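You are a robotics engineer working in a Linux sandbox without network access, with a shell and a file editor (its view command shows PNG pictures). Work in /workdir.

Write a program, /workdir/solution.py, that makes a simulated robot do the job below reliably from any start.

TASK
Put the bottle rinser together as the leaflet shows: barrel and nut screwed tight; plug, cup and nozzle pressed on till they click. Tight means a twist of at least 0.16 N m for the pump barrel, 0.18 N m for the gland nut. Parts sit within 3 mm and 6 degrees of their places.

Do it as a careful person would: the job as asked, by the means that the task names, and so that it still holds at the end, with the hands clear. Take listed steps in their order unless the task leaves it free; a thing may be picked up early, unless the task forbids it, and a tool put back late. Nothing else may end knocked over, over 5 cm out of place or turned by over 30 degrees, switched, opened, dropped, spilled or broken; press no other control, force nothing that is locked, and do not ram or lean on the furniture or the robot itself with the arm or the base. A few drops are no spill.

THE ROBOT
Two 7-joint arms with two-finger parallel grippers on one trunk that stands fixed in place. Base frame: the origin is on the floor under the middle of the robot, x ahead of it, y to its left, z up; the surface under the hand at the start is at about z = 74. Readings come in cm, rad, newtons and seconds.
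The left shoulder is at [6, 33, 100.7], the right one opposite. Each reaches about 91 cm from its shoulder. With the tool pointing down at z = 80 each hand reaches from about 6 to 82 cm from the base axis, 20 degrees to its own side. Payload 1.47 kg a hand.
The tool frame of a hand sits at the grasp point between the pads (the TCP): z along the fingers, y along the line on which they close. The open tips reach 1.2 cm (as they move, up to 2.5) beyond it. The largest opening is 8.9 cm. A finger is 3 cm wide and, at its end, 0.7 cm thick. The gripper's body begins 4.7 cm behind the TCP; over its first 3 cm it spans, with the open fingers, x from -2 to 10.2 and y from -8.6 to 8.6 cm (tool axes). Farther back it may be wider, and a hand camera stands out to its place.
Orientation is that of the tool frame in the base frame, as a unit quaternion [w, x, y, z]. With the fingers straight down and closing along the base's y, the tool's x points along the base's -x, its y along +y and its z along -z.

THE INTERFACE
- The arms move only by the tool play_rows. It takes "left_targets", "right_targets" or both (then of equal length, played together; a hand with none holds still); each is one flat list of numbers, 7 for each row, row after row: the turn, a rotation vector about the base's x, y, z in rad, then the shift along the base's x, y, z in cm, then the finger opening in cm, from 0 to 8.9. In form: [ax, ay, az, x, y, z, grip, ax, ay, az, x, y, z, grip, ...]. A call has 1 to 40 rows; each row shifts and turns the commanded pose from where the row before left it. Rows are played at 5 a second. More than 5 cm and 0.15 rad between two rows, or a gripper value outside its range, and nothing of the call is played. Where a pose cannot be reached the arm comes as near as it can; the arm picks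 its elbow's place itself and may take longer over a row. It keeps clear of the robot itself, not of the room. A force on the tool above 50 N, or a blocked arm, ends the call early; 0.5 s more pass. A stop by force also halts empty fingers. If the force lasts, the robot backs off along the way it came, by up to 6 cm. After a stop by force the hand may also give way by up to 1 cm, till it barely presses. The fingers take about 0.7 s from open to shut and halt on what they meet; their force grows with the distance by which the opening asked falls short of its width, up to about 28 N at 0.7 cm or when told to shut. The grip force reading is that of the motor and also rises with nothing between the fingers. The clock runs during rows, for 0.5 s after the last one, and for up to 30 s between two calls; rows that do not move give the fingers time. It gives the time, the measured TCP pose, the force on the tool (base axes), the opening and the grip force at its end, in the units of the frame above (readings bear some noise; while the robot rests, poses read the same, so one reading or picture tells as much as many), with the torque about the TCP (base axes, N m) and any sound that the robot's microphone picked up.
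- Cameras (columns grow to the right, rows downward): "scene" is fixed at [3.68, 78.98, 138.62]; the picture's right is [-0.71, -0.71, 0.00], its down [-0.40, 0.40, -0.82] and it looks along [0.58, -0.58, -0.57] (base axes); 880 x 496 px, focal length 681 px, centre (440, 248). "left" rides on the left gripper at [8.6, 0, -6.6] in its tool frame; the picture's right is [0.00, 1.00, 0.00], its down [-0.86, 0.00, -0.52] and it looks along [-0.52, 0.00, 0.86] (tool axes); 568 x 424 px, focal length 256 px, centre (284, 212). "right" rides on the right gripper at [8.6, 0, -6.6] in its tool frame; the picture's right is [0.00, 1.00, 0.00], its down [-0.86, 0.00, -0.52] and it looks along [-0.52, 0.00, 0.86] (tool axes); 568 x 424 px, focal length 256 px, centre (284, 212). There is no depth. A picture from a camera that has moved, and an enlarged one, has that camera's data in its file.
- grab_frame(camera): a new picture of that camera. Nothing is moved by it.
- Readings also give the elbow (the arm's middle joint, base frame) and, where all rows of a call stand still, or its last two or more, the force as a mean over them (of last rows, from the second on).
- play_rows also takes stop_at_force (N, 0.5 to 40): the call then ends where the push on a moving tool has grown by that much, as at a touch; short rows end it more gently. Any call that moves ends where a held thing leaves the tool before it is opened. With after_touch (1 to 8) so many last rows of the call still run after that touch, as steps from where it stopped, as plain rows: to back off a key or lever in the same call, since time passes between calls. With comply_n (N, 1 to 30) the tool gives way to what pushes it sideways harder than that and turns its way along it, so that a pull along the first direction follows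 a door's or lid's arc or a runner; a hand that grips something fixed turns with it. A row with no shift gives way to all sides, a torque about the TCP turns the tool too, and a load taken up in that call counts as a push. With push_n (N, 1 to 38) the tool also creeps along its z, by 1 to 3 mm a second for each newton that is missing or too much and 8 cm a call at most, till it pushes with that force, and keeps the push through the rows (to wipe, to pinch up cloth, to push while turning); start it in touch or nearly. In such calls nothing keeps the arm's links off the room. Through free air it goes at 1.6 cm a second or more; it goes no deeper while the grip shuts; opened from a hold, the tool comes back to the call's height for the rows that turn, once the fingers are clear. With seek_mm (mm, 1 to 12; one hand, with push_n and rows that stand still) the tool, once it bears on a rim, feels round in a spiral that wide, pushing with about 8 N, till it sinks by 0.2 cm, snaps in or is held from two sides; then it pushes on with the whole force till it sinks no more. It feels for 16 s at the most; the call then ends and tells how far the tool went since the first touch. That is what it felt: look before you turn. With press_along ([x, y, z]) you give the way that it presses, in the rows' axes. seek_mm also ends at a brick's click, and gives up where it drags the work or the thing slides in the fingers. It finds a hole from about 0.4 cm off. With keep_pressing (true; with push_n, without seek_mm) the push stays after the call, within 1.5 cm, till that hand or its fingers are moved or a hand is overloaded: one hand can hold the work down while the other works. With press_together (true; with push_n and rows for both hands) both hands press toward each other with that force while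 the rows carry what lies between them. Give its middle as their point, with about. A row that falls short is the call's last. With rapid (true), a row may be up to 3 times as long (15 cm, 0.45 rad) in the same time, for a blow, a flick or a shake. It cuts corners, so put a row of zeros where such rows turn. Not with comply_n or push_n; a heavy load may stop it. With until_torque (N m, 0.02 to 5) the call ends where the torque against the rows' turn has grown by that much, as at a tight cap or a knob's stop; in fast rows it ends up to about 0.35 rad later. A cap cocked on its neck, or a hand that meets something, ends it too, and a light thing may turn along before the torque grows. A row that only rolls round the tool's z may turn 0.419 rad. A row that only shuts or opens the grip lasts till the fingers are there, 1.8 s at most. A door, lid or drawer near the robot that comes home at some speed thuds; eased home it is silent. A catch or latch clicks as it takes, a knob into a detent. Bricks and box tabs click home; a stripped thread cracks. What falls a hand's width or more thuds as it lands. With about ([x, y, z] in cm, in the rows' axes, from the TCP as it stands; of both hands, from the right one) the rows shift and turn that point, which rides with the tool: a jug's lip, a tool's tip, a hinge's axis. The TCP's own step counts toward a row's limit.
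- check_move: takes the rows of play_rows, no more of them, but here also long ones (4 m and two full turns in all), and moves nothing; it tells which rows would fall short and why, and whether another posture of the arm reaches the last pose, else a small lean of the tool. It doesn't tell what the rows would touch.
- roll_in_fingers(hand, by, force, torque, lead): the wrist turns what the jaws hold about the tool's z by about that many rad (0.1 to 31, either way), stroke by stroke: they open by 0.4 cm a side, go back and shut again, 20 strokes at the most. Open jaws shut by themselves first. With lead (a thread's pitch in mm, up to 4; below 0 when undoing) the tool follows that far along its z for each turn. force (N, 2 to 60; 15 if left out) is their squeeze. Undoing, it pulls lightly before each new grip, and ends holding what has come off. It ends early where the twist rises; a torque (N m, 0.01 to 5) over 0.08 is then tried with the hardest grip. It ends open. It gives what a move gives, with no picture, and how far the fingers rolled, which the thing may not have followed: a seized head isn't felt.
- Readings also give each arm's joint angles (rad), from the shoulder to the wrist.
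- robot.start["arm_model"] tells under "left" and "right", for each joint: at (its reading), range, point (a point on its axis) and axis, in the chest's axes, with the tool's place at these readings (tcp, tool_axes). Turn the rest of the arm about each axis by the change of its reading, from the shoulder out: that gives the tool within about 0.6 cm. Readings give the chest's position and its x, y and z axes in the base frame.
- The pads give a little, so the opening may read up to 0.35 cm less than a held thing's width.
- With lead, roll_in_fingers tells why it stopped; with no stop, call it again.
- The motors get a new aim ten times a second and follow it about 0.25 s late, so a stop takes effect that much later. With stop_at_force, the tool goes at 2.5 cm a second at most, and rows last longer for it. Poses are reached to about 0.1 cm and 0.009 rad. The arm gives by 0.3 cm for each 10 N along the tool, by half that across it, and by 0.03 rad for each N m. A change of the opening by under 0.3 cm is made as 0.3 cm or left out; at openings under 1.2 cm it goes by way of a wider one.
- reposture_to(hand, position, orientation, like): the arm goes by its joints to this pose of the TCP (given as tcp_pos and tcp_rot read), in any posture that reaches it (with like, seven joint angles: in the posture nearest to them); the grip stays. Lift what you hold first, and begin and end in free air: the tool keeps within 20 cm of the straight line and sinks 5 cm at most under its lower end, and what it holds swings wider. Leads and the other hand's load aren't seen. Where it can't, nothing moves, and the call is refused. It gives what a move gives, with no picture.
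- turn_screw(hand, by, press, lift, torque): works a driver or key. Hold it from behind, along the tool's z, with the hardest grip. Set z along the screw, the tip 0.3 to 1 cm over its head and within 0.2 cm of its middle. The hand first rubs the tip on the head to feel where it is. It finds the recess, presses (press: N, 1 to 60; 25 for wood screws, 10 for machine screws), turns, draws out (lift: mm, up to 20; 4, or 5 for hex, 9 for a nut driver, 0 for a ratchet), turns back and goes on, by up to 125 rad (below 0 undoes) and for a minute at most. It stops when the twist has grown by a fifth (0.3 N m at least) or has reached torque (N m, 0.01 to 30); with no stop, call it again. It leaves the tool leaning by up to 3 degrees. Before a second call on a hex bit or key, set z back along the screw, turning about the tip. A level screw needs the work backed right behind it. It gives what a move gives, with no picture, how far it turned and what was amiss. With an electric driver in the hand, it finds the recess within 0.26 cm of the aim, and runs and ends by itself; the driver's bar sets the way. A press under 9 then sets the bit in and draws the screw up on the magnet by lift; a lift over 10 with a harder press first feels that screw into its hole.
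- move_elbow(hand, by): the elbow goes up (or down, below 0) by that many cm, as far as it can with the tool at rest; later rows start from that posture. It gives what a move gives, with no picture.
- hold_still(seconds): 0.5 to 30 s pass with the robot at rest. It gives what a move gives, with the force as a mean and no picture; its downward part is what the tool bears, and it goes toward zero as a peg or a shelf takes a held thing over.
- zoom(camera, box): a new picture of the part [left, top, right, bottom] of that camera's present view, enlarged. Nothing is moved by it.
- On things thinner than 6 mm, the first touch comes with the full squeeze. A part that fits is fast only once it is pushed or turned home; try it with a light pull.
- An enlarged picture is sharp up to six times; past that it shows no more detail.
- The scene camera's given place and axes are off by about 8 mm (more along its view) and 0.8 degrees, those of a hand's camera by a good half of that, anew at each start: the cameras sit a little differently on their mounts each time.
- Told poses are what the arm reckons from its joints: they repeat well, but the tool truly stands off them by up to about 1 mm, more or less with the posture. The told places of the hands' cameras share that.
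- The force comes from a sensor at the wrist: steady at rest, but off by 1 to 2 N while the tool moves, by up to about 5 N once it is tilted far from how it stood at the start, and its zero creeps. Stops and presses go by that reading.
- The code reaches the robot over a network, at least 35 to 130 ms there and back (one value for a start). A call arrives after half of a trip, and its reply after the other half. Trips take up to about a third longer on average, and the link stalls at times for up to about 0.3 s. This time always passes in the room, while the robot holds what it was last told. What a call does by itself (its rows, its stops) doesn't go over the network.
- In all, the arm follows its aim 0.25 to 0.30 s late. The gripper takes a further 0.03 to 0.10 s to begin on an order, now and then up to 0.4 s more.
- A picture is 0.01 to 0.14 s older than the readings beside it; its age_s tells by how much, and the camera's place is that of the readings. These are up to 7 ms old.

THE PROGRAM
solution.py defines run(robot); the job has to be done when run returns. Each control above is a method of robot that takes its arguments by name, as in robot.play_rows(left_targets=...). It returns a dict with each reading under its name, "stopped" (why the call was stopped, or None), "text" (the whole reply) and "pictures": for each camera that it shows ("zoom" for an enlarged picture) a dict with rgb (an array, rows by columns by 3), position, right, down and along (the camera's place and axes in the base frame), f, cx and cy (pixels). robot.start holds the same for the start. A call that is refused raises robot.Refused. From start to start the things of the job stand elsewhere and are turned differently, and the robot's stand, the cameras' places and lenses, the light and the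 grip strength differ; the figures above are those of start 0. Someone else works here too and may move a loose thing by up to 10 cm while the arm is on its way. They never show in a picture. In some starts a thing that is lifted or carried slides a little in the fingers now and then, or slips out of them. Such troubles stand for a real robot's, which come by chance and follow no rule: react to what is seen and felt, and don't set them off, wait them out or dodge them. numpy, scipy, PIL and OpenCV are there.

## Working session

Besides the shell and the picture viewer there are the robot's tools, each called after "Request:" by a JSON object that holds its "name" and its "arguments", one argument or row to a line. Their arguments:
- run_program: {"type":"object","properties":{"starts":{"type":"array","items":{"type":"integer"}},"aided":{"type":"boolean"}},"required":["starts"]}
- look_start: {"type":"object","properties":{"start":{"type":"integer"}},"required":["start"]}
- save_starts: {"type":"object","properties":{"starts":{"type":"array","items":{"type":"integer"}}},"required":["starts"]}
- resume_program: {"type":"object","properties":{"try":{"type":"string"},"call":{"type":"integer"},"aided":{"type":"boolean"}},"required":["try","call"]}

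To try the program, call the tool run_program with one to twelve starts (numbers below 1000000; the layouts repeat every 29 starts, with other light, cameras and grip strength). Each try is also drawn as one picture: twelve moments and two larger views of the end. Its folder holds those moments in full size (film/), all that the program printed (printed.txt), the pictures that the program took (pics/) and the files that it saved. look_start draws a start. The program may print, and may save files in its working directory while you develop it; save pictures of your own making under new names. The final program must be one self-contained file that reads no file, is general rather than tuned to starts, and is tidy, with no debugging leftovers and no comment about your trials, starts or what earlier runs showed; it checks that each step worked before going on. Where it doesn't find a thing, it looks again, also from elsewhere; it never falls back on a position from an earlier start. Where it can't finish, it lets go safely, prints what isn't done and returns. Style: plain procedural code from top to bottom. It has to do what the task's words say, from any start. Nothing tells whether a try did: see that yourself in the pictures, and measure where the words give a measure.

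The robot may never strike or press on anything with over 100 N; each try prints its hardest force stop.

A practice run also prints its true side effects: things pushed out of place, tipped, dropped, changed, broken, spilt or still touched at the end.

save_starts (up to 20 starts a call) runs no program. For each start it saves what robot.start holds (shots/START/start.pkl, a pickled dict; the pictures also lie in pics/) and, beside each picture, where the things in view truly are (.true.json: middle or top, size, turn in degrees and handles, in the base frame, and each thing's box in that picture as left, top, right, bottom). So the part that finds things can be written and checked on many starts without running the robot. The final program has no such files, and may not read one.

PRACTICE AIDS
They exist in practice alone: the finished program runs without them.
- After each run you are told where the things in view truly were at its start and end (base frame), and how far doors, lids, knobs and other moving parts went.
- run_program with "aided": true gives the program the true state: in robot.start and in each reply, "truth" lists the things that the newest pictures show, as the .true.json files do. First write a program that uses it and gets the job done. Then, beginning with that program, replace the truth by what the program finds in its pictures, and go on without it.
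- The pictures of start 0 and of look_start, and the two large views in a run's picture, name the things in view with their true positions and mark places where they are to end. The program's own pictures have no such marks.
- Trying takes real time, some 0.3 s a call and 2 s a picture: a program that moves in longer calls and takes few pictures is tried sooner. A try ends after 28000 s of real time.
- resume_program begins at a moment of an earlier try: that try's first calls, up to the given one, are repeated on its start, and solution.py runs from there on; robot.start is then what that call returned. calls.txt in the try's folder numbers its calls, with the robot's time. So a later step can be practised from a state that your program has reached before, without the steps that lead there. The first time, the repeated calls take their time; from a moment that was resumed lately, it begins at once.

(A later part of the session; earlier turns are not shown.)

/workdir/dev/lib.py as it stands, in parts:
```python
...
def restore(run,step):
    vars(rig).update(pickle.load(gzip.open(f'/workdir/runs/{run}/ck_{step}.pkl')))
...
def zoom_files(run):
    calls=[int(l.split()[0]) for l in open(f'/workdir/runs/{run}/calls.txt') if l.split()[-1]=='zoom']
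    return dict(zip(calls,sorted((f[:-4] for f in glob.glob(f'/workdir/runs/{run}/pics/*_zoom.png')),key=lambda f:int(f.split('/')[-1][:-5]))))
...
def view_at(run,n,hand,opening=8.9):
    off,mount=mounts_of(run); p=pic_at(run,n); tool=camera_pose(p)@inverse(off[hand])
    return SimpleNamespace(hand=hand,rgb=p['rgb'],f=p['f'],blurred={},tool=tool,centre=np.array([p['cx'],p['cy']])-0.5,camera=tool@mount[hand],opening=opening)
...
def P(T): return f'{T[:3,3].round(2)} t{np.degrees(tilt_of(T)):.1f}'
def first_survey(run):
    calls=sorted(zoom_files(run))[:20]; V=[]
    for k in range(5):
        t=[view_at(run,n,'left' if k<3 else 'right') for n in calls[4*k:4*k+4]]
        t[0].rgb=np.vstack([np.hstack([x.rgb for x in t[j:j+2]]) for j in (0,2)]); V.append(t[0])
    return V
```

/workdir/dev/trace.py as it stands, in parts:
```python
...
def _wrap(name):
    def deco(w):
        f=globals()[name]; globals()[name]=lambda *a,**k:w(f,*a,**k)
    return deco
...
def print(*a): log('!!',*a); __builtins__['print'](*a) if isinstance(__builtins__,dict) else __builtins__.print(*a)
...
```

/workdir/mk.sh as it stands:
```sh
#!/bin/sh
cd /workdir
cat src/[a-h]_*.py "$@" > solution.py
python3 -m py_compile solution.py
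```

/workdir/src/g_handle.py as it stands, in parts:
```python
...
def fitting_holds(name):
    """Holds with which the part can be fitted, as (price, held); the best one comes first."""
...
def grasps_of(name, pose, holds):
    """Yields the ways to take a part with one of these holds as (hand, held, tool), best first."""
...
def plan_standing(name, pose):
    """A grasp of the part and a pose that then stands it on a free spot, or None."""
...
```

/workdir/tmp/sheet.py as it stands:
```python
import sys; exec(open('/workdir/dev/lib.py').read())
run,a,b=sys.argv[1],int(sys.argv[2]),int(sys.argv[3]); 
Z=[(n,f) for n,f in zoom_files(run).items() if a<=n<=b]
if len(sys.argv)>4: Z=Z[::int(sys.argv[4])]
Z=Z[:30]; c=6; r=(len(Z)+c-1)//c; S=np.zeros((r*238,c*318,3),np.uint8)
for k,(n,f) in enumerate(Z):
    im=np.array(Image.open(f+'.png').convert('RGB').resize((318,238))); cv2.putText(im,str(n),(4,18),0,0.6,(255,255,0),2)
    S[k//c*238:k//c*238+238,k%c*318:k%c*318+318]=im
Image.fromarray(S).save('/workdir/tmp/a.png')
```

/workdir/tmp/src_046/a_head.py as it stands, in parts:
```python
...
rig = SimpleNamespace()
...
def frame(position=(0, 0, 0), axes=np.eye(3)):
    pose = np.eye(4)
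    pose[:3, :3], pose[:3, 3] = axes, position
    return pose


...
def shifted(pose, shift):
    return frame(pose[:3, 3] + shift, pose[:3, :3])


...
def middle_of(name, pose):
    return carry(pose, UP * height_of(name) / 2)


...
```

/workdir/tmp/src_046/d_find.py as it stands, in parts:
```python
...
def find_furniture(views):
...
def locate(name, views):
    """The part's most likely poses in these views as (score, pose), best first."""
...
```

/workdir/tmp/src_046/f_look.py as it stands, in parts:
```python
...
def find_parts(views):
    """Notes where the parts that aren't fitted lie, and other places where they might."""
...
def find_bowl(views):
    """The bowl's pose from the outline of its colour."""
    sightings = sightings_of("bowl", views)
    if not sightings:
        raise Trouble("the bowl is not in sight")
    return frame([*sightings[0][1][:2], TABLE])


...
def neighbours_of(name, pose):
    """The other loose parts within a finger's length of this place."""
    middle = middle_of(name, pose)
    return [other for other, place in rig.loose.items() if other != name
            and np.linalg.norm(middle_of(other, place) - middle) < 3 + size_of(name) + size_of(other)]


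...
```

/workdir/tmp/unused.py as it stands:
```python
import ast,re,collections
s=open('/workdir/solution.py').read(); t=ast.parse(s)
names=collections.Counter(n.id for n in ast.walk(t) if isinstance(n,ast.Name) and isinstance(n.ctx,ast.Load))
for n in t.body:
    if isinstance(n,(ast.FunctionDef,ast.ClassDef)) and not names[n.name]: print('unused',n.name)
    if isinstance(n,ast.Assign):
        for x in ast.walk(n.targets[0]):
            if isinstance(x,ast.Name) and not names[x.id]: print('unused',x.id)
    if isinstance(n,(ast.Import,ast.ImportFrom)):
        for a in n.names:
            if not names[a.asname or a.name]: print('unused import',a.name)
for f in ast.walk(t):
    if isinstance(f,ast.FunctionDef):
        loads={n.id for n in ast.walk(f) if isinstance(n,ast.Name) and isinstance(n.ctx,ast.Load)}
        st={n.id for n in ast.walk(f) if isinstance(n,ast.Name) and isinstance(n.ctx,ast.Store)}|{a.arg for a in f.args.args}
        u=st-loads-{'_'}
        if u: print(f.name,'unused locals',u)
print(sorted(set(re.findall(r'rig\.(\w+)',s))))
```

```bash
cd /workdir && cat > tmp/res.py <<'E'
RESUME=('057_start100','ball'); UNTIL='spring'
@_wrap('grasps_of')
def _(f,n,p,h): return iter(()) if n=='ball' and 'spring' in neighbours_of(n,p) else f(n,p,h)
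E
./mk.sh dev/tools.py dev/trace.py tmp/res.py && echo built
cat > tmp/s3.py <<'E'
exec(open('/workdir/dev/lib.py').read())
M=mounts_of('057_start100')
def mounts_of(run): return M
restore('057_start100','ball'); print('057',{b:P(p) for b,p in rig.boards.items()})
fitted=dict(rig.fitted); rig.fitted={}; rig.loose={}
V=first_survey('056_start100'); find_furniture(V); rig.loose['bowl']=find_bowl(V); find_parts(V)
print('056',{b:P(p) for b,p in rig.boards.items()}); print({n:middle_of(n,p).round(1).tolist() for n,p in rig.loose.items()})
for n in fitted: rig.loose.pop(n,None)
rig.fitted=fitted
for n,cs in (('spring',(412,415)),('ball',(418,421))):
    rig.loose[n]=locate(n,[view_at('056_start100',c,'right') for c in cs])[0][1]; print(n,P(rig.loose[n]))
pose=rig.loose['ball']
cnt=lambda: (len(list(islice(grasps_of('ball',pose,fitting_holds('ball')),50))), plan_standing('ball',pose) is not None)
print('with the spring',cnt()); s=rig.loose.pop('spring'); print('without',cnt())
E
python3 tmp/s3.py
```

```text
built
057 {'pump board': '[ 63.49 -18.94  75.  ] t0.0', 'grid board': '[64.07 31.64 75.  ] t0.0'}
056 {'pump board': '[ 63.53 -18.59  75.  ] t0.0', 'grid board': '[64.03 31.67 75.  ] t0.0'}
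{'bowl': [68.8, 8.0, 77.0], 'grid': [68.6, 40.3, 76.2], 'seal': [49.8, 25.4, 75.3], 'nut': [65.5, -32.0, 75.5], 'barrel': [67.8, -25.2, 78.7], 'nozzle': [59.9, -8.0, 76.3], 'spring': [54.2, -22.9, 77.2], 'strainer': [50.5, 42.4, 75.8], 'plunger': [73.6, -18.8, 79.7], 'bush': [65.5, -13.3, 76.1], 'cup': [79.7, -33.1, 75.1], 'plug': [55.2, -10.6, 76.2], 'ball': [55.3, -26.1, 75.7]}
spring [ 54.21 -22.78  75.  ] t0.0
ball [ 55.35 -26.05  75.  ] t0.0
with the spring (4, True)
without (44, True)
```

Request:
{"name": "resume_program", "arguments": {
  "try": "057_start100",
  "call": 391,
  "aided": true
}}

```text
start 100: the program ran to its end; ended at 766 s after 114 calls; force stops 0; side effects: none; picture: runs/059_start100/film.png
truly, at the start (base frame, cm): rinser bowl middle [68.7, 8.0, 77.0], turned -4.0 degrees; strainer ring middle [50.5, 42.4, 75.9], turned -132.0 degrees; seal ring middle [49.7, 25.3, 75.2], turned -116.0 degrees; valve ball middle [55.4, -26.3, 75.7], turned -87.0 degrees; spring middle [54.2, -23.0, 77.2], turned -74.0 degrees; plunger middle [73.5, -19.0, 79.7], turned 90.0 degrees; guide bush middle [65.5, -13.5, 76.1], turned 20.0 degrees; drip grid middle [68.6, 40.3, 76.2], turned 104.0 degrees; drain plug middle [55.2, -10.8, 76.2], turned 71.0 degrees; pump barrel middle [67.8, -25.4, 78.7], turned 106.0 degrees; gland nut middle [65.5, -32.1, 75.6], turned 89.0 degrees; bottle cup middle [79.1, -32.8, 75.8], turned -149.0 degrees; spray nozzle middle [59.9, -8.1, 76.3], turned -89.0 degrees; pump board middle [63.5, -19.0, 75.2], turned -90.0 degrees
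truly, at the end (base frame, cm): rinser bowl middle [36.4, 0.9, 77.0], turned -58.0 degrees; strainer ring middle [36.5, 0.9, 76.0], turned 156.0 degrees; valve ball middle [36.3, 1.0, 77.5], turned -42.0 degrees; spring middle [36.4, 1.0, 79.4], turned -42.0 degrees; plunger middle [73.5, -19.0, 79.7], turned 90.0 degrees; guide bush middle [65.5, -13.5, 76.1], turned 20.0 degrees; drip grid middle [68.6, 40.3, 76.2], turned 104.0 degrees; drain plug middle [37.3, -4.4, 76.0], turned 157.0 degrees; pump barrel middle [36.4, 0.9, 79.7], turned 130.0 degrees; gland nut middle [65.5, -32.1, 75.6], turned 89.0 degrees; bottle cup middle [79.1, -32.8, 75.8], turned -149.0 degrees; spray nozzle middle [59.9, -8.1, 76.3], turned -89.0 degrees; pump board middle [63.5, -19.0, 75.2], turned -90.0 degrees; grid board middle [64.0, 31.5, 74.8], turned -90.0 degrees
```

```bash
cd /workdir && grep -v posture runs/059_start100/log.txt | cut -c1-150 | head -26; cat >> tmp/s3.py <<'E'
rng=np.random.default_rng(0); res=[]
for k in range(30):
    d=np.r_[rng.uniform(-.45,.45,2),0]; pose=rig.loose['ball']=shifted(frame([55.35,-26.05,75]),d)
    rig.loose['spring']=shifted(s,d+np.r_[rng.normal(0,.08,2),0]); a=cnt(); del rig.loose['spring']; res.append((a[0]>0 or a[1],cnt()[0]>0))
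print('share with a grasp: spring there / moved',np.mean(res,axis=0))
E
python3 tmp/s3.py | tail -1
```

```text
[610s #391] == drop_in ball cpu 0
[620s #398]   look spring [54.15 -22.94 75.00] t0.0 err[-0.05 0.06 0.05] tt0 scores [0.81 0.36]
[629s #404]   look ball [55.20 -26.20 75.00] t0.0 err[-0.20 0.10 0.00] tt0 scores [0.74 0.04 0.04]
[629s #404]   lift out ball [55.20 -26.20 75.00] t0.0 False
[629s #404]   make room ball ['spring']
[637s #410]   look spring [54.14 -22.91 75.00] t0.0 err[-0.06 0.09 0.05] tt0 scores [0.90 0.34 0.27]
[637s #410]   take spring right pitch -0.00 lean 0 roll 0 clear 0.60 [0.00 0.00 5.50]
[650s #419]     held spring gap 2.17 11.1 moved [-0.00 0.00 0.17] 0.0deg agree [0.46 0.32 0.38 0.47 0.57 0.47 0.43 0.44 0.41 0.45 0.41 0.40 0.44]
[657s #424]     held spring gap 2.17 11.4 moved [0.00 -0.00 -0.00] 0.0deg agree [0.59 0.40 0.48 0.52 0.48 0.47 0.43 0.49 0.45 0.41 0.46 0.46]
[661s #426]        play_rows right {'stop_at_force': 2.5} [40.02 -20.00 79.35] stopped in row 6 (right hand): touch; the commanded pose now lies on th
[666s #430]   put down spring [40.01 -20.01 74.00] t0.2 low 74.00
[676s #437]   look spring [40.04 -19.95 74.00] t0.0 err[-0.06 0.05 0.05] tt0 scores [0.89]
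[685s #443]   look ball [55.20 -26.20 75.00] t0.0 err[-0.20 0.10 0.00] tt0 scores [0.75 0.04 0.03]
[685s #443]   take ball right pitch -0.00 lean 0 roll 0 clear 0.60 [-0.60 0.00 2.75]
[696s #451]     held ball gap 1.41 27.9 moved [0.00 0.00 0.00] 0.0deg agree []
[702s #454]     held ball gap 1.41 27.8 moved [0.00 0.00 0.00] 0.0deg agree []
[702s #455]     hover ball bowl moved [-0.02 0.01] 0.67
[702s #456]     guide ball [-0.01 -0.03] [0.81 0.49 0.56 0.81 0.67 0.46]
[712s #464]   enter ball [0. 0.] True [0.01 -0.03 9.19] t0.2 F [-0.2 -0.1 -0.6]
[720s #470]   bore ball True
[720s #470] == drop_in spring cpu 3
[729s #476]   look spring [40.06 -19.94 74.00] t0.0 err[-0.04 0.06 0.05] tt0 scores [0.87]
[729s #476]   take spring right pitch -0.00 lean 0 roll 0 clear 0.60 [0.00 0.00 5.50]
[740s #485]     held spring gap 2.17 10.9 moved [0.00 0.00 0.00] 0.0deg agree [0.44 0.34 0.34 0.41 0.45 0.41 0.42 0.38 0.42 0.38 0.36 0.39]
[745s #489]     held spring gap 2.17 10.9 moved [0.00 0.00 0.00] 0.0deg agree [0.56 0.43 0.43 0.53 0.54 0.47 0.49 0.52 0.51 0.48 0.45 0.49]
[745s #490]     hover spring bowl moved [0.00 0.04] 0.66
share with a grasp: spring there / moved [0.833 1.   ]
```

```bash
cd /workdir && ./mk.sh && python3 tmp/unused.py; awk 'length>110' solution.py | wc -l; cp solution.py tmp/cand_060.py; mkdir -p tmp/src_060 && cp src/*.py tmp/src_060/; diff tmp/good_046.py solution.py | wc -l; sed -n '/^def move_part/,/^# ---/p' solution.py
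```

```text
unused run
['aim', 'aim_weight', 'arms', 'boards', 'bowl', 'chance', 'chest', 'clicked', 'clicks', 'drain', 'fitted', 'focal', 'grip', 'ground', 'guesses', 'held', 'leaflet', 'loose', 'mishaps', 'mount', 'picture_size', 'reading', 'robot', 'surveys', 'working']
0
51
def move_part(name, views):
    """Gets a loose part to a better place or pose; tells whether the fingers could get at it."""
    pose = rig.loose[name]
    if name == "seal":
        return shift_seal(pose)
    plan = plan_standing(name, pose) or plan_laying(name, pose)
    if plan is None:
        return lift_out(name, pose)
    take(name, *plan[:3], views)
    put_down(plan[0], plan[3])
    return True


def make_room(name):
    """Moves the nearest neighbour of a hemmed-in part away; tells whether one could be moved."""
    middle = middle_of(name, rig.loose[name])
    gaps = {other: np.linalg.norm(points_of(other, rig.loose[other]) - middle, axis=1).min()
            for other in neighbours_of(name, rig.loose[name])}
    return any(move_part(other, seek(other)) for other in sorted(gaps, key=gaps.get))


def fetch(name):
    """Gets the part into a hand, ready to be fitted; stands it up or frees it first if it has to."""
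    if rig.mishaps in (2, 4, 7) and name in rig.loose:
        doubt(name)
    for _ in range(6):
        views = seek(name)
        for hand, held, tool in grasps_of(name, rig.loose[name], fitting_holds(name)):
            take(name, hand, held, tool, views)
            return hand
        if not (move_part(name, views) or make_room(name)):
            raise Trouble(f"the fingers can't get at the {name}")
    raise Trouble(f"the {name} won't come to lie as it should")


# ---------------------------------------------------------------- fitting a part
```

Request:
{"name": "run_program", "arguments": {
  "starts": [126,127,128,129,130,131,132,133,134,135],
  "aided": false
}}

```text
start 126: the program ran to its end; ended at 1303 s after 919 calls; force stops 0; side effects: none; picture: runs/060_start126/film.png
truly, at the start (base frame, cm): rinser bowl middle [62.5, 6.7, 77.0], turned 103.0 degrees; strainer ring middle [44.9, 36.3, 75.2], turned 151.0 degrees; seal ring middle [53.2, 26.5, 75.2], turned 90.0 degrees; valve ball middle [60.2, -35.5, 74.7], turned 160.0 degrees; spring middle [59.2, -9.4, 77.2], turned -67.0 degrees; plunger middle [73.5, -19.0, 79.7], turned 90.0 degrees; guide bush middle [58.7, -16.8, 76.1], turned -169.0 degrees; drip grid middle [68.5, 31.5, 76.2], turned 90.0 degrees; drain plug middle [52.7, -18.8, 76.3], turned -175.0 degrees; pump barrel middle [77.0, -8.4, 78.7], turned -175.0 degrees; gland nut middle [65.8, -32.2, 75.6], turned 129.0 degrees; bottle cup middle [77.2, -28.6, 76.8], turned -35.0 degrees; spray nozzle middle [62.4, -22.4, 76.3], turned -89.0 degrees; grid board middle [64.0, 31.5, 74.8], turned -90.0 degrees; pump board middle [63.5, -19.0, 75.2], turned -90.0 degrees
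truly, at the end (base frame, cm): rinser bowl middle [36.6, 1.1, 77.0], turned 31.0 degrees; strainer ring middle [36.7, 1.1, 76.0], turned 20.0 degrees; seal ring middle [36.6, 1.1, 75.6], turned -22.0 degrees; valve ball middle [36.7, 1.0, 77.5], turned -33.0 degrees; spring middle [36.7, 1.1, 79.4], turned -116.0 degrees; plunger middle [36.6, 1.1, 86.4], turned 67.0 degrees; guide bush middle [36.6, 1.0, 83.9], turned 153.0 degrees; drip grid middle [36.5, 1.2, 80.7], turned 122.0 degrees; drain plug middle [41.9, 1.9, 76.0], turned 2.0 degrees; pump barrel middle [36.6, 1.1, 79.7], turned -171.0 degrees; gland nut middle [36.6, 1.1, 83.3], turned 146.0 degrees; bottle cup middle [36.6, 1.1, 88.3], turned 21.0 degrees; spray nozzle middle [36.7, 1.1, 91.4], turned -39.0 degrees; muslin middle [35.0, -63.3, 75.9], its own corners [[25.5, -67.3, 74.1], [29.8, -60.0, 74.1], [40.3, -60.8, 74.1], [34.4, -70.4, 74.2]], 23% lying open; blue glass cloth middle [52.6, -65.7, 76.0], its own corners [[52.3, -66.0, 74.1], [57.0, -54.0, 75.8], [57.8, -58.5, 77.1], [42.7, -71.3, 74.1]], 22% lying open
The rinser is together.

start 127: the program ran to its end; ended at 1446 s after 990 calls; force stops 0; side effects: none; picture: runs/060_start127/film.png
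truly, at the start (base frame, cm): rinser bowl middle [70.8, 19.0, 77.0], turned -86.0 degrees; strainer ring middle [53.4, 52.1, 76.1], turned 47.0 degrees; seal ring middle [64.4, 37.7, 75.2], turned 43.0 degrees; valve ball middle [57.2, -15.4, 75.7], turned -179.0 degrees; spring middle [63.6, -9.8, 77.2], turned 167.0 degrees; plunger middle [78.6, -9.2, 79.7], turned 89.0 degrees; guide bush middle [68.7, -4.8, 76.1], turned -5.0 degrees; drip grid middle [72.9, 52.9, 76.2], turned -171.0 degrees; drain plug middle [62.3, -2.4, 76.2], turned -168.0 degrees; pump barrel middle [62.7, 8.4, 75.7], turned -179.0 degrees; gland nut middle [55.9, -23.8, 74.8], turned 29.0 degrees; bottle cup middle [80.4, -3.1, 76.8], turned 169.0 degrees; spray nozzle middle [67.8, -20.2, 76.3], turned -93.0 degrees; pump board middle [68.6, -9.0, 75.2], turned -91.0 degrees
truly, at the end (base frame, cm): rinser bowl middle [36.6, -0.1, 77.0], turned -151.0 degrees; strainer ring middle [36.6, -0.1, 76.0], turned -95.0 degrees; seal ring middle [36.5, 0.0, 75.6], turned -21.0 degrees; valve ball middle [36.6, -0.1, 77.5], turned -137.0 degrees; spring middle [36.6, 0.0, 79.4], turned 160.0 degrees; plunger middle [36.6, 0.0, 86.4], turned 99.0 degrees; guide bush middle [36.6, 0.0, 83.9], turned -29.0 degrees; drip grid middle [36.6, -0.2, 80.7], turned 11.0 degrees; drain plug middle [31.3, -0.8, 76.0], turned -146.0 degrees; pump barrel middle [36.6, -0.1, 79.7], turned 86.0 degrees; gland nut middle [36.6, -0.1, 83.3], turned 3.0 degrees; bottle cup middle [36.6, 0.0, 88.3], turned -138.0 degrees; spray nozzle middle [36.7, 0.0, 91.4], turned -45.0 degrees; muslin middle [40.0, -53.3, 75.9], its own corners [[30.5, -57.3, 74.1], [34.8, -50.0, 74.1], [45.3, -50.9, 74.1], [39.4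, -60.4, 74.2]], 23% lying open; blue glass cloth middle [57.5, -55.7, 76.0], its own corners [[57.3, -56.0, 74.1], [61.9, -44.0, 75.8], [62.7, -48.5, 77.1], [47.7, -61.3, 74.1]], 22% lying open
the left hand was stopped: stopped in row 13 (left hand): the held thing left the tool; the commanded pose is now the measured one
The rinser is together.

start 128: the program ran to its end; ended at 700 s after 490 calls; force stops 0; side effects: none; picture: runs/060_start128/film.png
truly, at the start (base frame, cm): rinser bowl middle [56.5, 17.7, 77.0], turned 179.0 degrees; strainer ring middle [48.5, 52.7, 75.8], turned 53.0 degrees; seal ring middle [55.3, 32.5, 75.2], turned -59.0 degrees; valve ball middle [59.4, -10.7, 75.7], turned 130.0 degrees; spring middle [47.0, -11.0, 75.0], turned -85.0 degrees; plunger middle [73.5, -9.0, 79.7], turned 90.0 degrees; guide bush middle [65.6, -6.1, 76.1], turned -17.0 degrees; drip grid middle [68.0, 48.9, 76.2], turned -95.0 degrees; drain plug middle [54.6, -5.1, 76.2], turned -60.0 degrees; pump barrel middle [72.7, -4.3, 78.7], turned -53.0 degrees; gland nut middle [61.2, -19.4, 75.8], turned -123.0 degrees; bottle cup middle [78.5, -18.2, 75.8], turned -44.0 degrees; spray nozzle middle [51.3, -16.7, 76.3], turned 86.0 degrees; grid board middle [64.0, 41.5, 74.8], turned -90.0 degrees; pump board middle [63.5, -9.0, 75.2], turned -90.0 degrees
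truly, at the end (base frame, cm): rinser bowl middle [34.7, 9.1, 77.0], turned 178.0 degrees; strainer ring middle [34.8, 9.1, 76.0], turned 18.0 degrees; seal ring middle [31.8, 11.2, 77.5], turned 178.0 degrees; valve ball middle [59.4, -10.7, 75.7], turned 130.0 degrees; spring middle [47.0, -11.0, 75.0], turned -85.0 degrees; plunger middle [73.5, -9.0, 79.7], turned 90.0 degrees; guide bush middle [65.6, -6.1, 76.1], turned -17.0 degrees; drip grid middle [68.0, 48.9, 76.2], turned -95.0 degrees; drain plug middle [29.8, 11.3, 76.0], turned -49.0 degrees; pump barrel middle [72.7, -4.3, 78.7], turned -53.0 degrees; gland nut middle [61.2, -19.4, 75.8], turned -123.0 degrees; bottle cup middle [78.5, -18.2, 75.8], turned -44.0 degrees; spray nozzle middle [51.3, -16.7, 76.3], turned 86.0 degrees; muslin middle [35.0, -53.3, 75.9], its own corners [[25.5, -57.3, 74.1], [29.8, -50.0, 74.1], [40.3, -50.8, 74.1], [34.4, -60.4, 74.2]], 23% lying open; blue glass cloth middle [52.6, -55.7, 76.0], its own corners [[52.3, -56.0, 74.1], [57.0, -44.0, 75.8], [57.8, -48.5, 77.1], [42.7, -61.3, 74.1]], 22% lying open; grid board middle [64.0, 41.5, 74.8], turned -90.0 degrees
the strainer is no longer where it was
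it found no way there; nothing moved
the seal is not round the boss
the seal is nowhere to be seen
Not fitted: seal, barrel, ball, spring, plunger, bush, nut, grid, cup, nozzle

start 129: the program ran to its end; ended at 1344 s after 938 calls; force stops 0; side effects: none; picture: runs/060_start129/film.png
truly, at the start (base frame, cm): rinser bowl middle [68.7, 8.0, 77.0], turned -4.0 degrees; strainer ring middle [50.5, 42.4, 75.9], turned -132.0 degrees; seal ring middle [49.7, 25.3, 75.2], turned -116.0 degrees; valve ball middle [55.4, -26.3, 75.7], turned -87.0 degrees; spring middle [54.2, -23.0, 77.2], turned -74.0 degrees; plunger middle [73.5, -19.0, 79.7], turned 90.0 degrees; guide bush middle [65.5, -13.5, 76.1], turned 20.0 degrees; drip grid middle [68.6, 40.3, 76.2], turned 104.0 degrees; drain plug middle [55.2, -10.8, 76.2], turned 71.0 degrees; pump barrel middle [67.8, -25.4, 78.7], turned 106.0 degrees; gland nut middle [65.5, -32.1, 75.6], turned 89.0 degrees; bottle cup middle [79.1, -32.8, 75.8], turned -149.0 degrees; spray nozzle middle [59.9, -8.1, 76.3], turned -89.0 degrees; pump board middle [63.5, -19.0, 75.2], turned -90.0 degrees; grid board middle [64.0, 31.5, 74.8], turned -90.0 degrees
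truly, at the end (base frame, cm): rinser bowl middle [36.9, -0.1, 77.0], turned -41.0 degrees; strainer ring middle [37.0, -0.1, 76.0], turned 173.0 degrees; seal ring middle [36.9, -0.1, 75.6], turned -142.0 degrees; spring middle [37.0, -0.1, 79.4], turned -58.0 degrees; plunger middle [37.0, -0.1, 86.4], turned 118.0 degrees; guide bush middle [36.9, -0.1, 83.9], turned 32.0 degrees; drip grid middle [36.9, -0.1, 80.7], turned 115.0 degrees; drain plug middle [39.4, -4.9, 76.1], turned 157.0 degrees; pump barrel middle [36.9, -0.1, 79.7], turned 70.0 degrees; gland nut middle [36.9, -0.1, 83.3], turned 164.0 degrees; bottle cup middle [37.0, -0.1, 88.3], turned -10.0 degrees; spray nozzle middle [37.0, -0.1, 91.4], turned -70.0 degrees; muslin middle [35.0, -63.3, 75.9], its own corners [[25.5, -67.3, 74.1], [29.8, -60.0, 74.1], [40.3, -60.8, 74.1], [34.4, -70.4, 74.2]], 23% lying open; blue glass cloth middle [52.6, -65.7, 76.0], its own corners [[52.3, -66.0, 74.1], [57.0, -54.0, 75.8], [57.8, -58.5, 77.1], [42.7, -71.3, 74.1]], 22% lying open
The rinser is together.

start 130: the program ran to its end; ended at 1414 s after 945 calls; force stops 0; side effects: none; picture: runs/060_start130/film.png
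truly, at the start (base frame, cm): rinser bowl middle [65.8, 18.3, 77.0], turned 93.0 degrees; strainer ring middle [55.2, 53.9, 76.0], turned 38.0 degrees; seal ring middle [64.9, 35.0, 75.2], turned -63.0 degrees; valve ball middle [60.8, -18.1, 75.7], turned -52.0 degrees; spring middle [69.7, 2.2, 77.2], turned 5.0 degrees; plunger middle [78.5, -9.0, 79.7], turned 90.0 degrees; guide bush middle [60.2, -13.3, 76.1], turned -69.0 degrees; drip grid middle [75.8, 52.0, 76.2], turned -85.0 degrees; drain plug middle [64.7, -6.7, 76.2], turned -98.0 degrees; pump barrel middle [63.5, 3.3, 78.7], turned -61.0 degrees; gland nut middle [53.9, -15.3, 75.6], turned 103.0 degrees; bottle cup middle [75.5, 1.8, 76.8], turned -102.0 degrees; spray nozzle middle [62.9, -22.8, 75.3], turned 140.0 degrees; muslin middle [40.0, -53.3, 75.9], its own corners [[30.5, -57.3, 74.1], [34.8, -50.0, 74.1], [45.3, -50.8, 74.1], [39.4, -60.4, 74.2]], 23% lying open; pump board middle [68.5, -9.0, 75.2], turned -90.0 degrees
truly, at the end (base frame, cm): rinser bowl middle [36.8, 0.3, 77.0], turned 24.0 degrees; strainer ring middle [36.9, 0.3, 76.0], turned -71.0 degrees; seal ring middle [36.9, 0.2, 75.6], turned -141.0 degrees; valve ball middle [36.9, 0.4, 77.5], turned -15.0 degrees; spring middle [36.8, 0.3, 79.4], turned -45.0 degrees; plunger middle [36.8, 0.3, 86.4], turned 100.0 degrees; guide bush middle [36.8, 0.3, 83.9], turned -76.0 degrees; drip grid middle [36.9, 0.2, 80.7], turned 97.0 degrees; drain plug middle [42.1, 0.5, 76.0], turned -118.0 degrees; pump barrel middle [36.8, 0.3, 79.7], turned -164.0 degrees; gland nut middle [36.8, 0.3, 83.3], turned 69.0 degrees; bottle cup middle [36.8, 0.3, 88.3], turned -132.0 degrees; spray nozzle middle [36.8, 0.3, 91.4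], turned -178.0 degrees; muslin middle [40.0, -53.3, 75.9], its own corners [[30.5, -57.3, 74.1], [34.8, -50.0, 74.1], [45.3, -50.8, 74.1], [39.4, -60.4, 74.2]], 23% lying open; blue glass cloth middle [57.6, -55.7, 76.0], its own corners [[57.3, -56.0, 74.1], [62.0, -44.0, 75.8], [62.8, -48.5, 77.1], [47.7, -61.3, 74.1]], 22% lying open
the nozzle is no longer where it was
The rinser is together.

start 131: the program ran to its end; ended at 1410 s after 989 calls; force stops 0; side effects: none; picture: runs/060_start131/film.png
truly, at the start (base frame, cm): rinser bowl middle [72.3, 17.0, 77.0], turned -83.0 degrees; strainer ring middle [53.7, 48.6, 76.2], turned 146.0 degrees; seal ring middle [54.0, 38.3, 75.2], turned 126.0 degrees; valve ball middle [67.3, -9.1, 75.7], turned -132.0 degrees; spring middle [61.9, -9.9, 77.2], turned 179.0 degrees; plunger middle [78.5, -9.0, 79.7], turned 90.0 degrees; guide bush middle [64.6, -22.7, 75.5], turned -102.0 degrees; drip grid middle [71.5, 40.5, 76.2], turned 87.0 degrees; drain plug middle [57.2, -13.1, 76.2], turned 54.0 degrees; pump barrel middle [73.0, -7.9, 78.7], turned -41.0 degrees; gland nut middle [69.0, -15.0, 75.8], turned -172.0 degrees; bottle cup middle [75.0, 1.8, 76.8], turned 77.0 degrees; spray nozzle middle [62.4, -1.5, 76.3], turned -161.0 degrees; pump board middle [68.5, -9.0, 75.2], turned -90.0 degrees; grid board middle [67.0, 40.7, 74.8], turned -93.0 degrees; muslin middle [40.0, -53.3, 75.9], its own corners [[30.5, -57.3, 74.1], [34.8, -50.0, 74.1], [45.3, -50.9, 74.1], [39.4, -60.4, 74.2]], 23% lying open
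truly, at the end (base frame, cm): rinser bowl middle [38.3, 0.4, 77.0], turned -139.0 degrees; strainer ring middle [38.4, 0.5, 76.0], turned 10.0 degrees; seal ring middle [38.3, 0.5, 75.6], turned 147.0 degrees; valve ball middle [38.4, 0.4, 77.5], turned -156.0 degrees; spring middle [38.4, 0.4, 79.4], turned 168.0 degrees; plunger middle [38.4, 0.4, 86.4], turned 83.0 degrees; guide bush middle [38.4, 0.4, 83.9], turned -48.0 degrees; drip grid middle [38.5, 0.4, 80.7], turned -66.0 degrees; drain plug middle [33.2, -1.3, 76.0], turned 53.0 degrees; pump barrel middle [38.3, 0.4, 79.7], turned -29.0 degrees; gland nut middle [38.3, 0.4, 83.3], turned -143.0 degrees; bottle cup middle [38.4, 0.4, 88.3], turned 48.0 degrees; spray nozzle middle [38.4, 0.4, 91.4], turned -172.0 degrees; muslin middle [40.0, -53.3, 75.9], its own corners [[30.5, -57.3, 74.1], [34.8, -50.0, 74.1], [45.3, -50.9, 74.1], [39.4, -60.4, 74.2]], 23% lying open; blue glass cloth middle [57.5, -55.7, 76.0], its own corners [[57.3, -56.0, 74.1], [61.9, -44.0, 75.8], [62.7, -48.5, 77.1], [47.7, -61.3, 74.1]], 22% lying open
the left hand was stopped: stopped in row 11 (left hand): the held thing left the tool; the commanded pose is now the measured one
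the right hand was stopped: stopped in row 9 (right hand): the held thing left the tool; the commanded pose is now the measured one
The rinser is together.

start 132: the program ran to its end; ended at 1524 s after 1111 calls; force stops 0; side effects: none; picture: runs/060_start132/film.png
truly, at the start (base frame, cm): rinser bowl middle [61.5, 18.3, 77.0], turned -2.0 degrees; strainer ring middle [47.1, 50.1, 75.7], turned -103.0 degrees; seal ring middle [50.6, 35.4, 75.2], turned -160.0 degrees; valve ball middle [52.2, -23.9, 74.7], turned -129.0 degrees; spring middle [59.9, -2.7, 77.2], turned 13.0 degrees; plunger middle [73.5, -9.0, 79.7], turned 90.0 degrees; guide bush middle [58.3, -23.3, 75.1], turned -25.0 degrees; drip grid middle [68.9, 50.5, 76.2], turned 164.0 degrees; drain plug middle [58.1, -11.8, 76.2], turned -101.0 degrees; pump barrel middle [70.4, 7.5, 75.7], turned 171.0 degrees; gland nut middle [57.2, 1.9, 75.8], turned 1.0 degrees; bottle cup middle [68.1, -12.8, 76.8], turned -91.0 degrees; spray nozzle middle [57.3, -16.2, 76.3], turned 47.0 degrees; pump board middle [63.5, -9.0, 75.2], turned -90.0 degrees; grid board middle [64.0, 41.5, 74.8], turned -90.0 degrees
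truly, at the end (base frame, cm): rinser bowl middle [35.2, 9.0, 77.0], turned -61.0 degrees; strainer ring middle [35.2, 9.0, 76.0], turned 157.0 degrees; seal ring middle [35.2, 8.9, 75.6], turned 158.0 degrees; valve ball middle [35.1, 8.9, 77.5], turned -160.0 degrees; spring middle [35.2, 9.0, 79.4], turned 4.0 degrees; plunger middle [35.2, 9.0, 86.4], turned 85.0 degrees; guide bush middle [35.2, 9.0, 83.9], turned -31.0 degrees; drip grid middle [35.1, 9.1, 80.7], turned -171.0 degrees; drain plug middle [35.9, 3.7, 76.0], turned 17.0 degrees; pump barrel middle [35.2, 9.0, 79.7], turned -19.0 degrees; gland nut middle [35.2, 9.0, 83.3], turned -42.0 degrees; bottle cup middle [35.2, 9.0, 88.3], turned -47.0 degrees; spray nozzle middle [35.2, 9.1, 91.5], turned 97.0 degrees; muslin middle [35.0, -53.3, 75.9], its own corners [[25.5, -57.3, 74.1], [29.8, -50.0, 74.1], [40.3, -50.8, 74.1], [34.4, -60.4, 74.2]], 23% lying open; blue glass cloth middle [52.6, -55.7, 76.0], its own corners [[52.3, -56.0, 74.1], [57.0, -44.0, 75.8], [57.8, -48.5, 77.1], [42.7, -61.3, 74.1]], 22% lying open; grid board middle [64.0, 41.5, 74.8], turned -90.0 degrees
the plug is not held as it should be
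the seal is not held as it should be
The rinser is together.

start 133: the program ran to its end; ended at 1322 s after 912 calls; force stops 0; side effects: none; picture: runs/060_start133/film.png
truly, at the start (base frame, cm): rinser bowl middle [63.3, 7.9, 77.0], turned -83.0 degrees; strainer ring middle [48.8, 37.2, 76.2], turned 3.0 degrees; seal ring middle [52.4, 21.9, 75.2], turned 3.0 degrees; valve ball middle [50.1, -20.6, 75.7], turned -55.0 degrees; spring middle [56.5, -23.8, 77.2], turned -86.0 degrees; plunger middle [74.0, -18.7, 79.7], turned 89.0 degrees; guide bush middle [51.9, -28.0, 76.1], turned 176.0 degrees; drip grid middle [68.0, 32.7, 76.2], turned 93.0 degrees; drain plug middle [52.3, -34.1, 75.2], turned 103.0 degrees; pump barrel middle [55.4, -1.8, 75.7], turned 4.0 degrees; gland nut middle [64.4, -33.6, 74.8], turned 145.0 degrees; bottle cup middle [80.9, -30.8, 75.8], turned 141.0 degrees; spray nozzle middle [58.8, -29.7, 76.3], turned -28.0 degrees; grid board middle [63.5, 32.4, 74.8], turned -87.0 degrees; pump board middle [64.0, -18.5, 75.2], turned -91.0 degrees
truly, at the end (base frame, cm): rinser bowl middle [35.6, -0.5, 77.0], turned -142.0 degrees; strainer ring middle [35.5, -0.5, 76.0], turned -114.0 degrees; seal ring middle [35.5, -0.4, 75.6], turned -44.0 degrees; valve ball middle [35.5, -0.5, 77.5], turned 55.0 degrees; spring middle [35.6, -0.5, 79.4], turned -94.0 degrees; plunger middle [35.6, -0.5, 86.4], turned 102.0 degrees; guide bush middle [35.7, -0.5, 83.9], turned -174.0 degrees; drip grid middle [35.6, -0.5, 80.7], turned -8.0 degrees; pump barrel middle [35.6, -0.5, 79.7], turned 165.0 degrees; gland nut middle [35.6, -0.5, 83.3], turned 107.0 degrees; bottle cup middle [35.6, -0.5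, 88.3], turned 74.0 degrees; spray nozzle middle [35.7, -0.4, 91.4], turned 36.0 degrees; muslin middle [35.0, -63.3, 75.9], its own corners [[25.5, -67.3, 74.1], [29.8, -60.0, 74.1], [40.3, -60.8, 74.1], [34.4, -70.4, 74.2]], 23% lying open; blue glass cloth middle [52.6, -65.7, 76.0], its own corners [[52.3, -66.0, 74.1], [57.0, -54.0, 75.8], [57.8, -58.5, 77.1], [42.7, -71.3, 74.1]], 22% lying open; grid board middle [63.5, 32.4, 74.8], turned -87.0 degrees
The rinser is together.

start 134: the program ran to its end; ended at 1205 s after 851 calls; force stops 0; side effects: none; picture: runs/060_start134/film.png
truly, at the start (base frame, cm): rinser bowl middle [63.0, 2.8, 77.0], turned -169.0 degrees; strainer ring middle [43.0, 32.8, 75.2], turned -26.0 degrees; seal ring middle [48.8, 19.9, 75.2], turned -163.0 degrees; valve ball middle [53.6, -26.7, 75.7], turned 2.0 degrees; spring middle [56.3, -37.5, 76.2], turned 154.0 degrees; plunger middle [72.9, -24.2, 79.7], turned 88.0 degrees; guide bush middle [49.9, -30.5, 76.1], turned -123.0 degrees; drip grid middle [65.9, 30.2, 76.2], turned 91.0 degrees; drain plug middle [64.1, -23.3, 76.2], turned -16.0 degrees; pump barrel middle [67.1, -18.6, 78.7], turned -142.0 degrees; gland nut middle [63.2, -38.4, 75.3], turned 114.0 degrees; bottle cup middle [75.0, -35.7, 76.8], turned 156.0 degrees; spray nozzle middle [59.0, -21.8, 76.3], turned -9.0 degrees; pump board middle [62.9, -23.8, 75.2], turned -92.0 degrees
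truly, at the end (base frame, cm): rinser bowl middle [37.4, 1.0, 77.0], turned 141.0 degrees; strainer ring middle [37.4, 1.1, 76.0], turned -127.0 degrees; seal ring middle [37.5, 1.1, 75.6], turned 145.0 degrees; valve ball middle [37.5, 1.1, 77.5], turned 50.0 degrees; spring middle [37.4, 1.0, 79.4], turned -168.0 degrees; plunger middle [37.5, 1.1, 86.4], turned 98.0 degrees; guide bush middle [37.5, 1.1, 83.9], turned -99.0 degrees; drip grid middle [37.5, 1.0, 80.7], turned -10.0 degrees; drain plug middle [34.8, 5.8, 76.0], turned -95.0 degrees; pump barrel middle [37.4, 1.0, 79.7], turned -146.0 degrees; gland nut middle [37.4, 1.0, 83.3], turned 175.0 degrees; bottle cup middle [37.5, 1.1, 88.3], turned -157.0 degrees; spray nozzle middle [37.5, 1.1, 91.5], turned 41.0 degrees; muslin middle [35.0, -68.3, 75.9], its own corners [[25.5, -72.3, 74.1], [29.8, -65.0, 74.1], [40.3, -65.8, 74.1], [34.4, -75.4, 74.2]], 23% lying open; grid board middle [61.4, 30.1, 74.8], turned -89.0 degrees; blue glass cloth middle [52.6, -70.7, 76.0], its own corners [[52.3, -71.0, 74.1], [57.0, -59.0, 75.8], [57.8, -63.5, 77.1], [42.7, -76.3, 74.1]], 22% lying open
The rinser is together.

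start 135: the program ran to its end; ended at 1380 s after 945 calls; force stops 0; side effects: none; picture: runs/060_start135/film.png
truly, at the start (base frame, cm): rinser bowl middle [56.7, 16.6, 77.0], turned 77.0 degrees; strainer ring middle [48.6, 55.0, 75.2], turned -76.0 degrees; seal ring middle [53.9, 33.8, 75.2], turned -107.0 degrees; valve ball middle [61.5, -14.2, 75.7], turned 170.0 degrees; spring middle [64.0, -25.9, 76.2], turned 37.0 degrees; plunger middle [73.5, -9.0, 79.7], turned 90.0 degrees; guide bush middle [58.1, -10.2, 76.1], turned -175.0 degrees; drip grid middle [68.5, 41.5, 76.2], turned 90.0 degrees; drain plug middle [60.3, -24.6, 75.2], turned -1.0 degrees; pump barrel middle [71.6, -4.5, 78.7], turned -161.0 degrees; gland nut middle [55.9, -2.9, 75.8], turned 80.0 degrees; bottle cup middle [76.5, -18.2, 76.8], turned 108.0 degrees; spray nozzle middle [56.5, -18.7, 76.3], turned 147.0 degrees; pump board middle [63.5, -9.0, 75.2], turned -90.0 degrees; grid board middle [64.0, 41.5, 74.8], turned -90.0 degrees; muslin middle [35.0, -53.3, 75.9], its own corners [[25.5, -57.3, 74.1], [29.8, -50.0, 74.1], [40.3, -50.8, 74.1], [34.4, -60.4, 74.2]], 23% lying open
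truly, at the end (base frame, cm): rinser bowl middle [36.4, 8.8, 77.0], turned 33.0 degrees; strainer ring middle [36.5, 8.8, 76.0], turned -163.0 degrees; seal ring middle [36.4, 8.7, 75.6], turned -164.0 degrees; valve ball middle [36.4, 8.7, 77.5], turned 163.0 degrees; spring middle [36.3, 8.7, 79.4], turned 79.0 degrees; plunger middle [36.4, 8.9, 86.4], turned 125.0 degrees; guide bush middle [36.4, 8.9, 83.9], turned -155.0 degrees; drip grid middle [36.3, 8.8, 80.7], turned 114.0 degrees; drain plug middle [41.7, 9.8, 76.0], turned 5.0 degrees; pump barrel middle [36.4, 8.8, 79.7], turned -110.0 degrees; gland nut middle [36.4, 8.8, 83.3], turned 61.0 degrees; bottle cup middle [36.4, 8.9, 88.3], turned 163.0 degrees; spray nozzle middle [36.4, 8.9, 91.4], turned -158.0 degrees; muslin middle [35.0, -53.3, 75.9], its own corners [[25.5, -57.3, 74.1], [29.8, -50.0, 74.1], [40.3, -50.8, 74.1], [34.4, -60.4, 74.2]], 23% lying open; blue glass cloth middle [52.6, -55.7, 76.0], its own corners [[52.3, -56.0, 74.1], [57.0, -44.0, 75.8], [57.8, -48.5, 77.1], [42.7, -61.3, 74.1]], 22% lying open; grid board middle [64.0, 41.5, 74.8], turned -90.0 degrees
The rinser is together.
```

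```bash
cd /workdir && awk '$NF!="zoom"' runs/060_start128/calls.txt | sed -n '150,330p' | awk '{printf "%s:%s:%s ", $1,$2,substr($NF,1,4)}'; echo; python3 - <<'E'
exec(open('/workdir/dev/lib.py').read()); print(list(zoom_files('060_start128')))
E
python3 tmp/sheet.py 060_start128 225 335
```

```text
217:333.9:play 218:335.0:hold 219:336.0:hold 220:337.6:play 221:339.2:play 222:340.3:hold 223:341.1:play 224:342.1:hold 225:343.1:play 226:344.1:hold 227:345.3:play 228:346.9:play 229:347.9:play 230:349.1:play 231:354.5:play 232:359.0:repo 233:361.9:play 234:362.9:hold 237:367.3:play 238:368.3:hold 241:372.0:play 242:373.1:hold 244:376.5:play 245:377.6:hold 247:381.3:play 248:382.1:play 249:383.2:hold 251:384.4:play 252:386.0:play 253:387.0:hold 254:388.2:play 255:389.6:play 256:390.7:hold 258:392.1:play 259:395.5:play 260:397.5:play 261:399.1:hold 262:400.2:play 263:401.0:play 264:401.8:play 265:405.9:play 266:407.0:hold 269:410.9:play 270:412.0:hold 273:414.6:hold 274:415.4:play 275:416.2:play 276:417.9:play 277:418.9:hold 279:422.6:play 280:423.6:hold 282:426.5:play 283:427.5:hold 285:431.0:play 286:432.0:hold 288:437.2:play 289:438.3:hold 294:440.7:play 295:441.7:hold 300:444.1:play 301:445.1:hold 306:449.0:play 307:452.7:play 308:453.8:hold 313:456.2:play 314:457.2:hold 319:459.7:play 320:463.0:play 321:464.1:hold 323:467.6:play 324:468.6:hold 326:483.0:play 327:484.0:hold 329:487.6:play 330:488.7:hold 332:490.7:play 333:491.8:hold 335:495.2:play 336:496.3:hold 338:500.2:play 339:501.3:hold 344:503.7:play 345:504.7:hold 350:507.3:play 351:508.3:hold 356:512.7:play 357:516.9:play 358:518.0:hold 363:520.4:play 364:521.4:hold 369:527.9:play 370:528.9:hold 372:532.4:play 373:533.5:hold 375:550.5:play 376:553.5:play 377:554.5:hold 379:558.0:play 380:559.0:hold 382:561.9:play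 383:562.9:hold 385:566.6:play 386:567.6:hold 388:569.3:play 389:570.3:hold 391:573.4:play 392:574.4:hold 394:575.8:play 395:576.9:hold 397:580.3:play 398:581.3:hold 400:585.1:play 401:586.2:hold 403:589.2:play 404:590.3:hold 406:591.5:play 407:592.6:hold 409:595.6:play 410:596.6:hold 412:600.0:play 413:601.1:hold 418:603.5:play 419:604.6:hold 424:607.0:play 425:608.0:hold 430:612.5:play 431:616.6:play 432:617.6:hold 437:620.0:play 438:621.0:hold 443:624.5:play 444:627.7:play 445:628.7:hold 447:632.2:play 448:633.3:hold 450:648.4:play 451:649.5:hold 453:653.1:play 454:654.2:hold 456:655.6:play 457:656.7:hold 459:660.1:play 460:661.2:hold 462:663.0:play 463:664.0:hold 465:667.5:play 466:668.5:hold 468:670.9:play 469:671.9:hold 471:675.0:play 472:676.0:hold 474:678.8:play 475:679.8:hold 477:683.1:play 478:684.1:hold 480:686.0:play 481:687.0:hold 483:689.3:play 484:690.3:hold 486:692.3:hold 487:693.1:play 488:693.9:play 489:699.7:play 
[5, 6, 7, 8, 11, 12, 13, 14, 17, 18, 19, 20, 24, 25, 26, 27, 30, 31, 32, 33, 36, 39, 42, 45, 49, 52, 55, 58, 61, 64, 67, 87, 90, 93, 96, 99, 102, 106, 109, 112, 115, 118, 121, 124, 127, 132, 135, 138, 144, 147, 150, 153, 156, 163, 168, 169, 184, 185, 188, 189, 192, 195, 198, 205, 210, 211, 212, 235, 236, 239, 240, 243, 246, 250, 257, 267, 268, 271, 272, 278, 281, 284, 287, 290, 291, 292, 293, 296, 297, 298, 299, 302, 303, 304, 305, 309, 310, 311, 312, 315, 316, 317, 318, 322, 325, 328, 331, 334, 337, 340, 341, 342, 343, 346, 347, 348, 349, 352, 353, 354, 355, 359, 360, 361, 362, 365, 366, 367, 368, 371, 374, 378, 381, 384, 387, 390, 393, 396, 399, 402, 405, 408, 411, 414, 415, 416, 417, 420, 421, 422, 423, 426, 427, 428, 429, 433, 434, 435, 436, 439, 440, 441, 442, 446, 449, 452, 455, 458, 461, 464, 467, 470, 473, 476, 479, 482, 485]
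```

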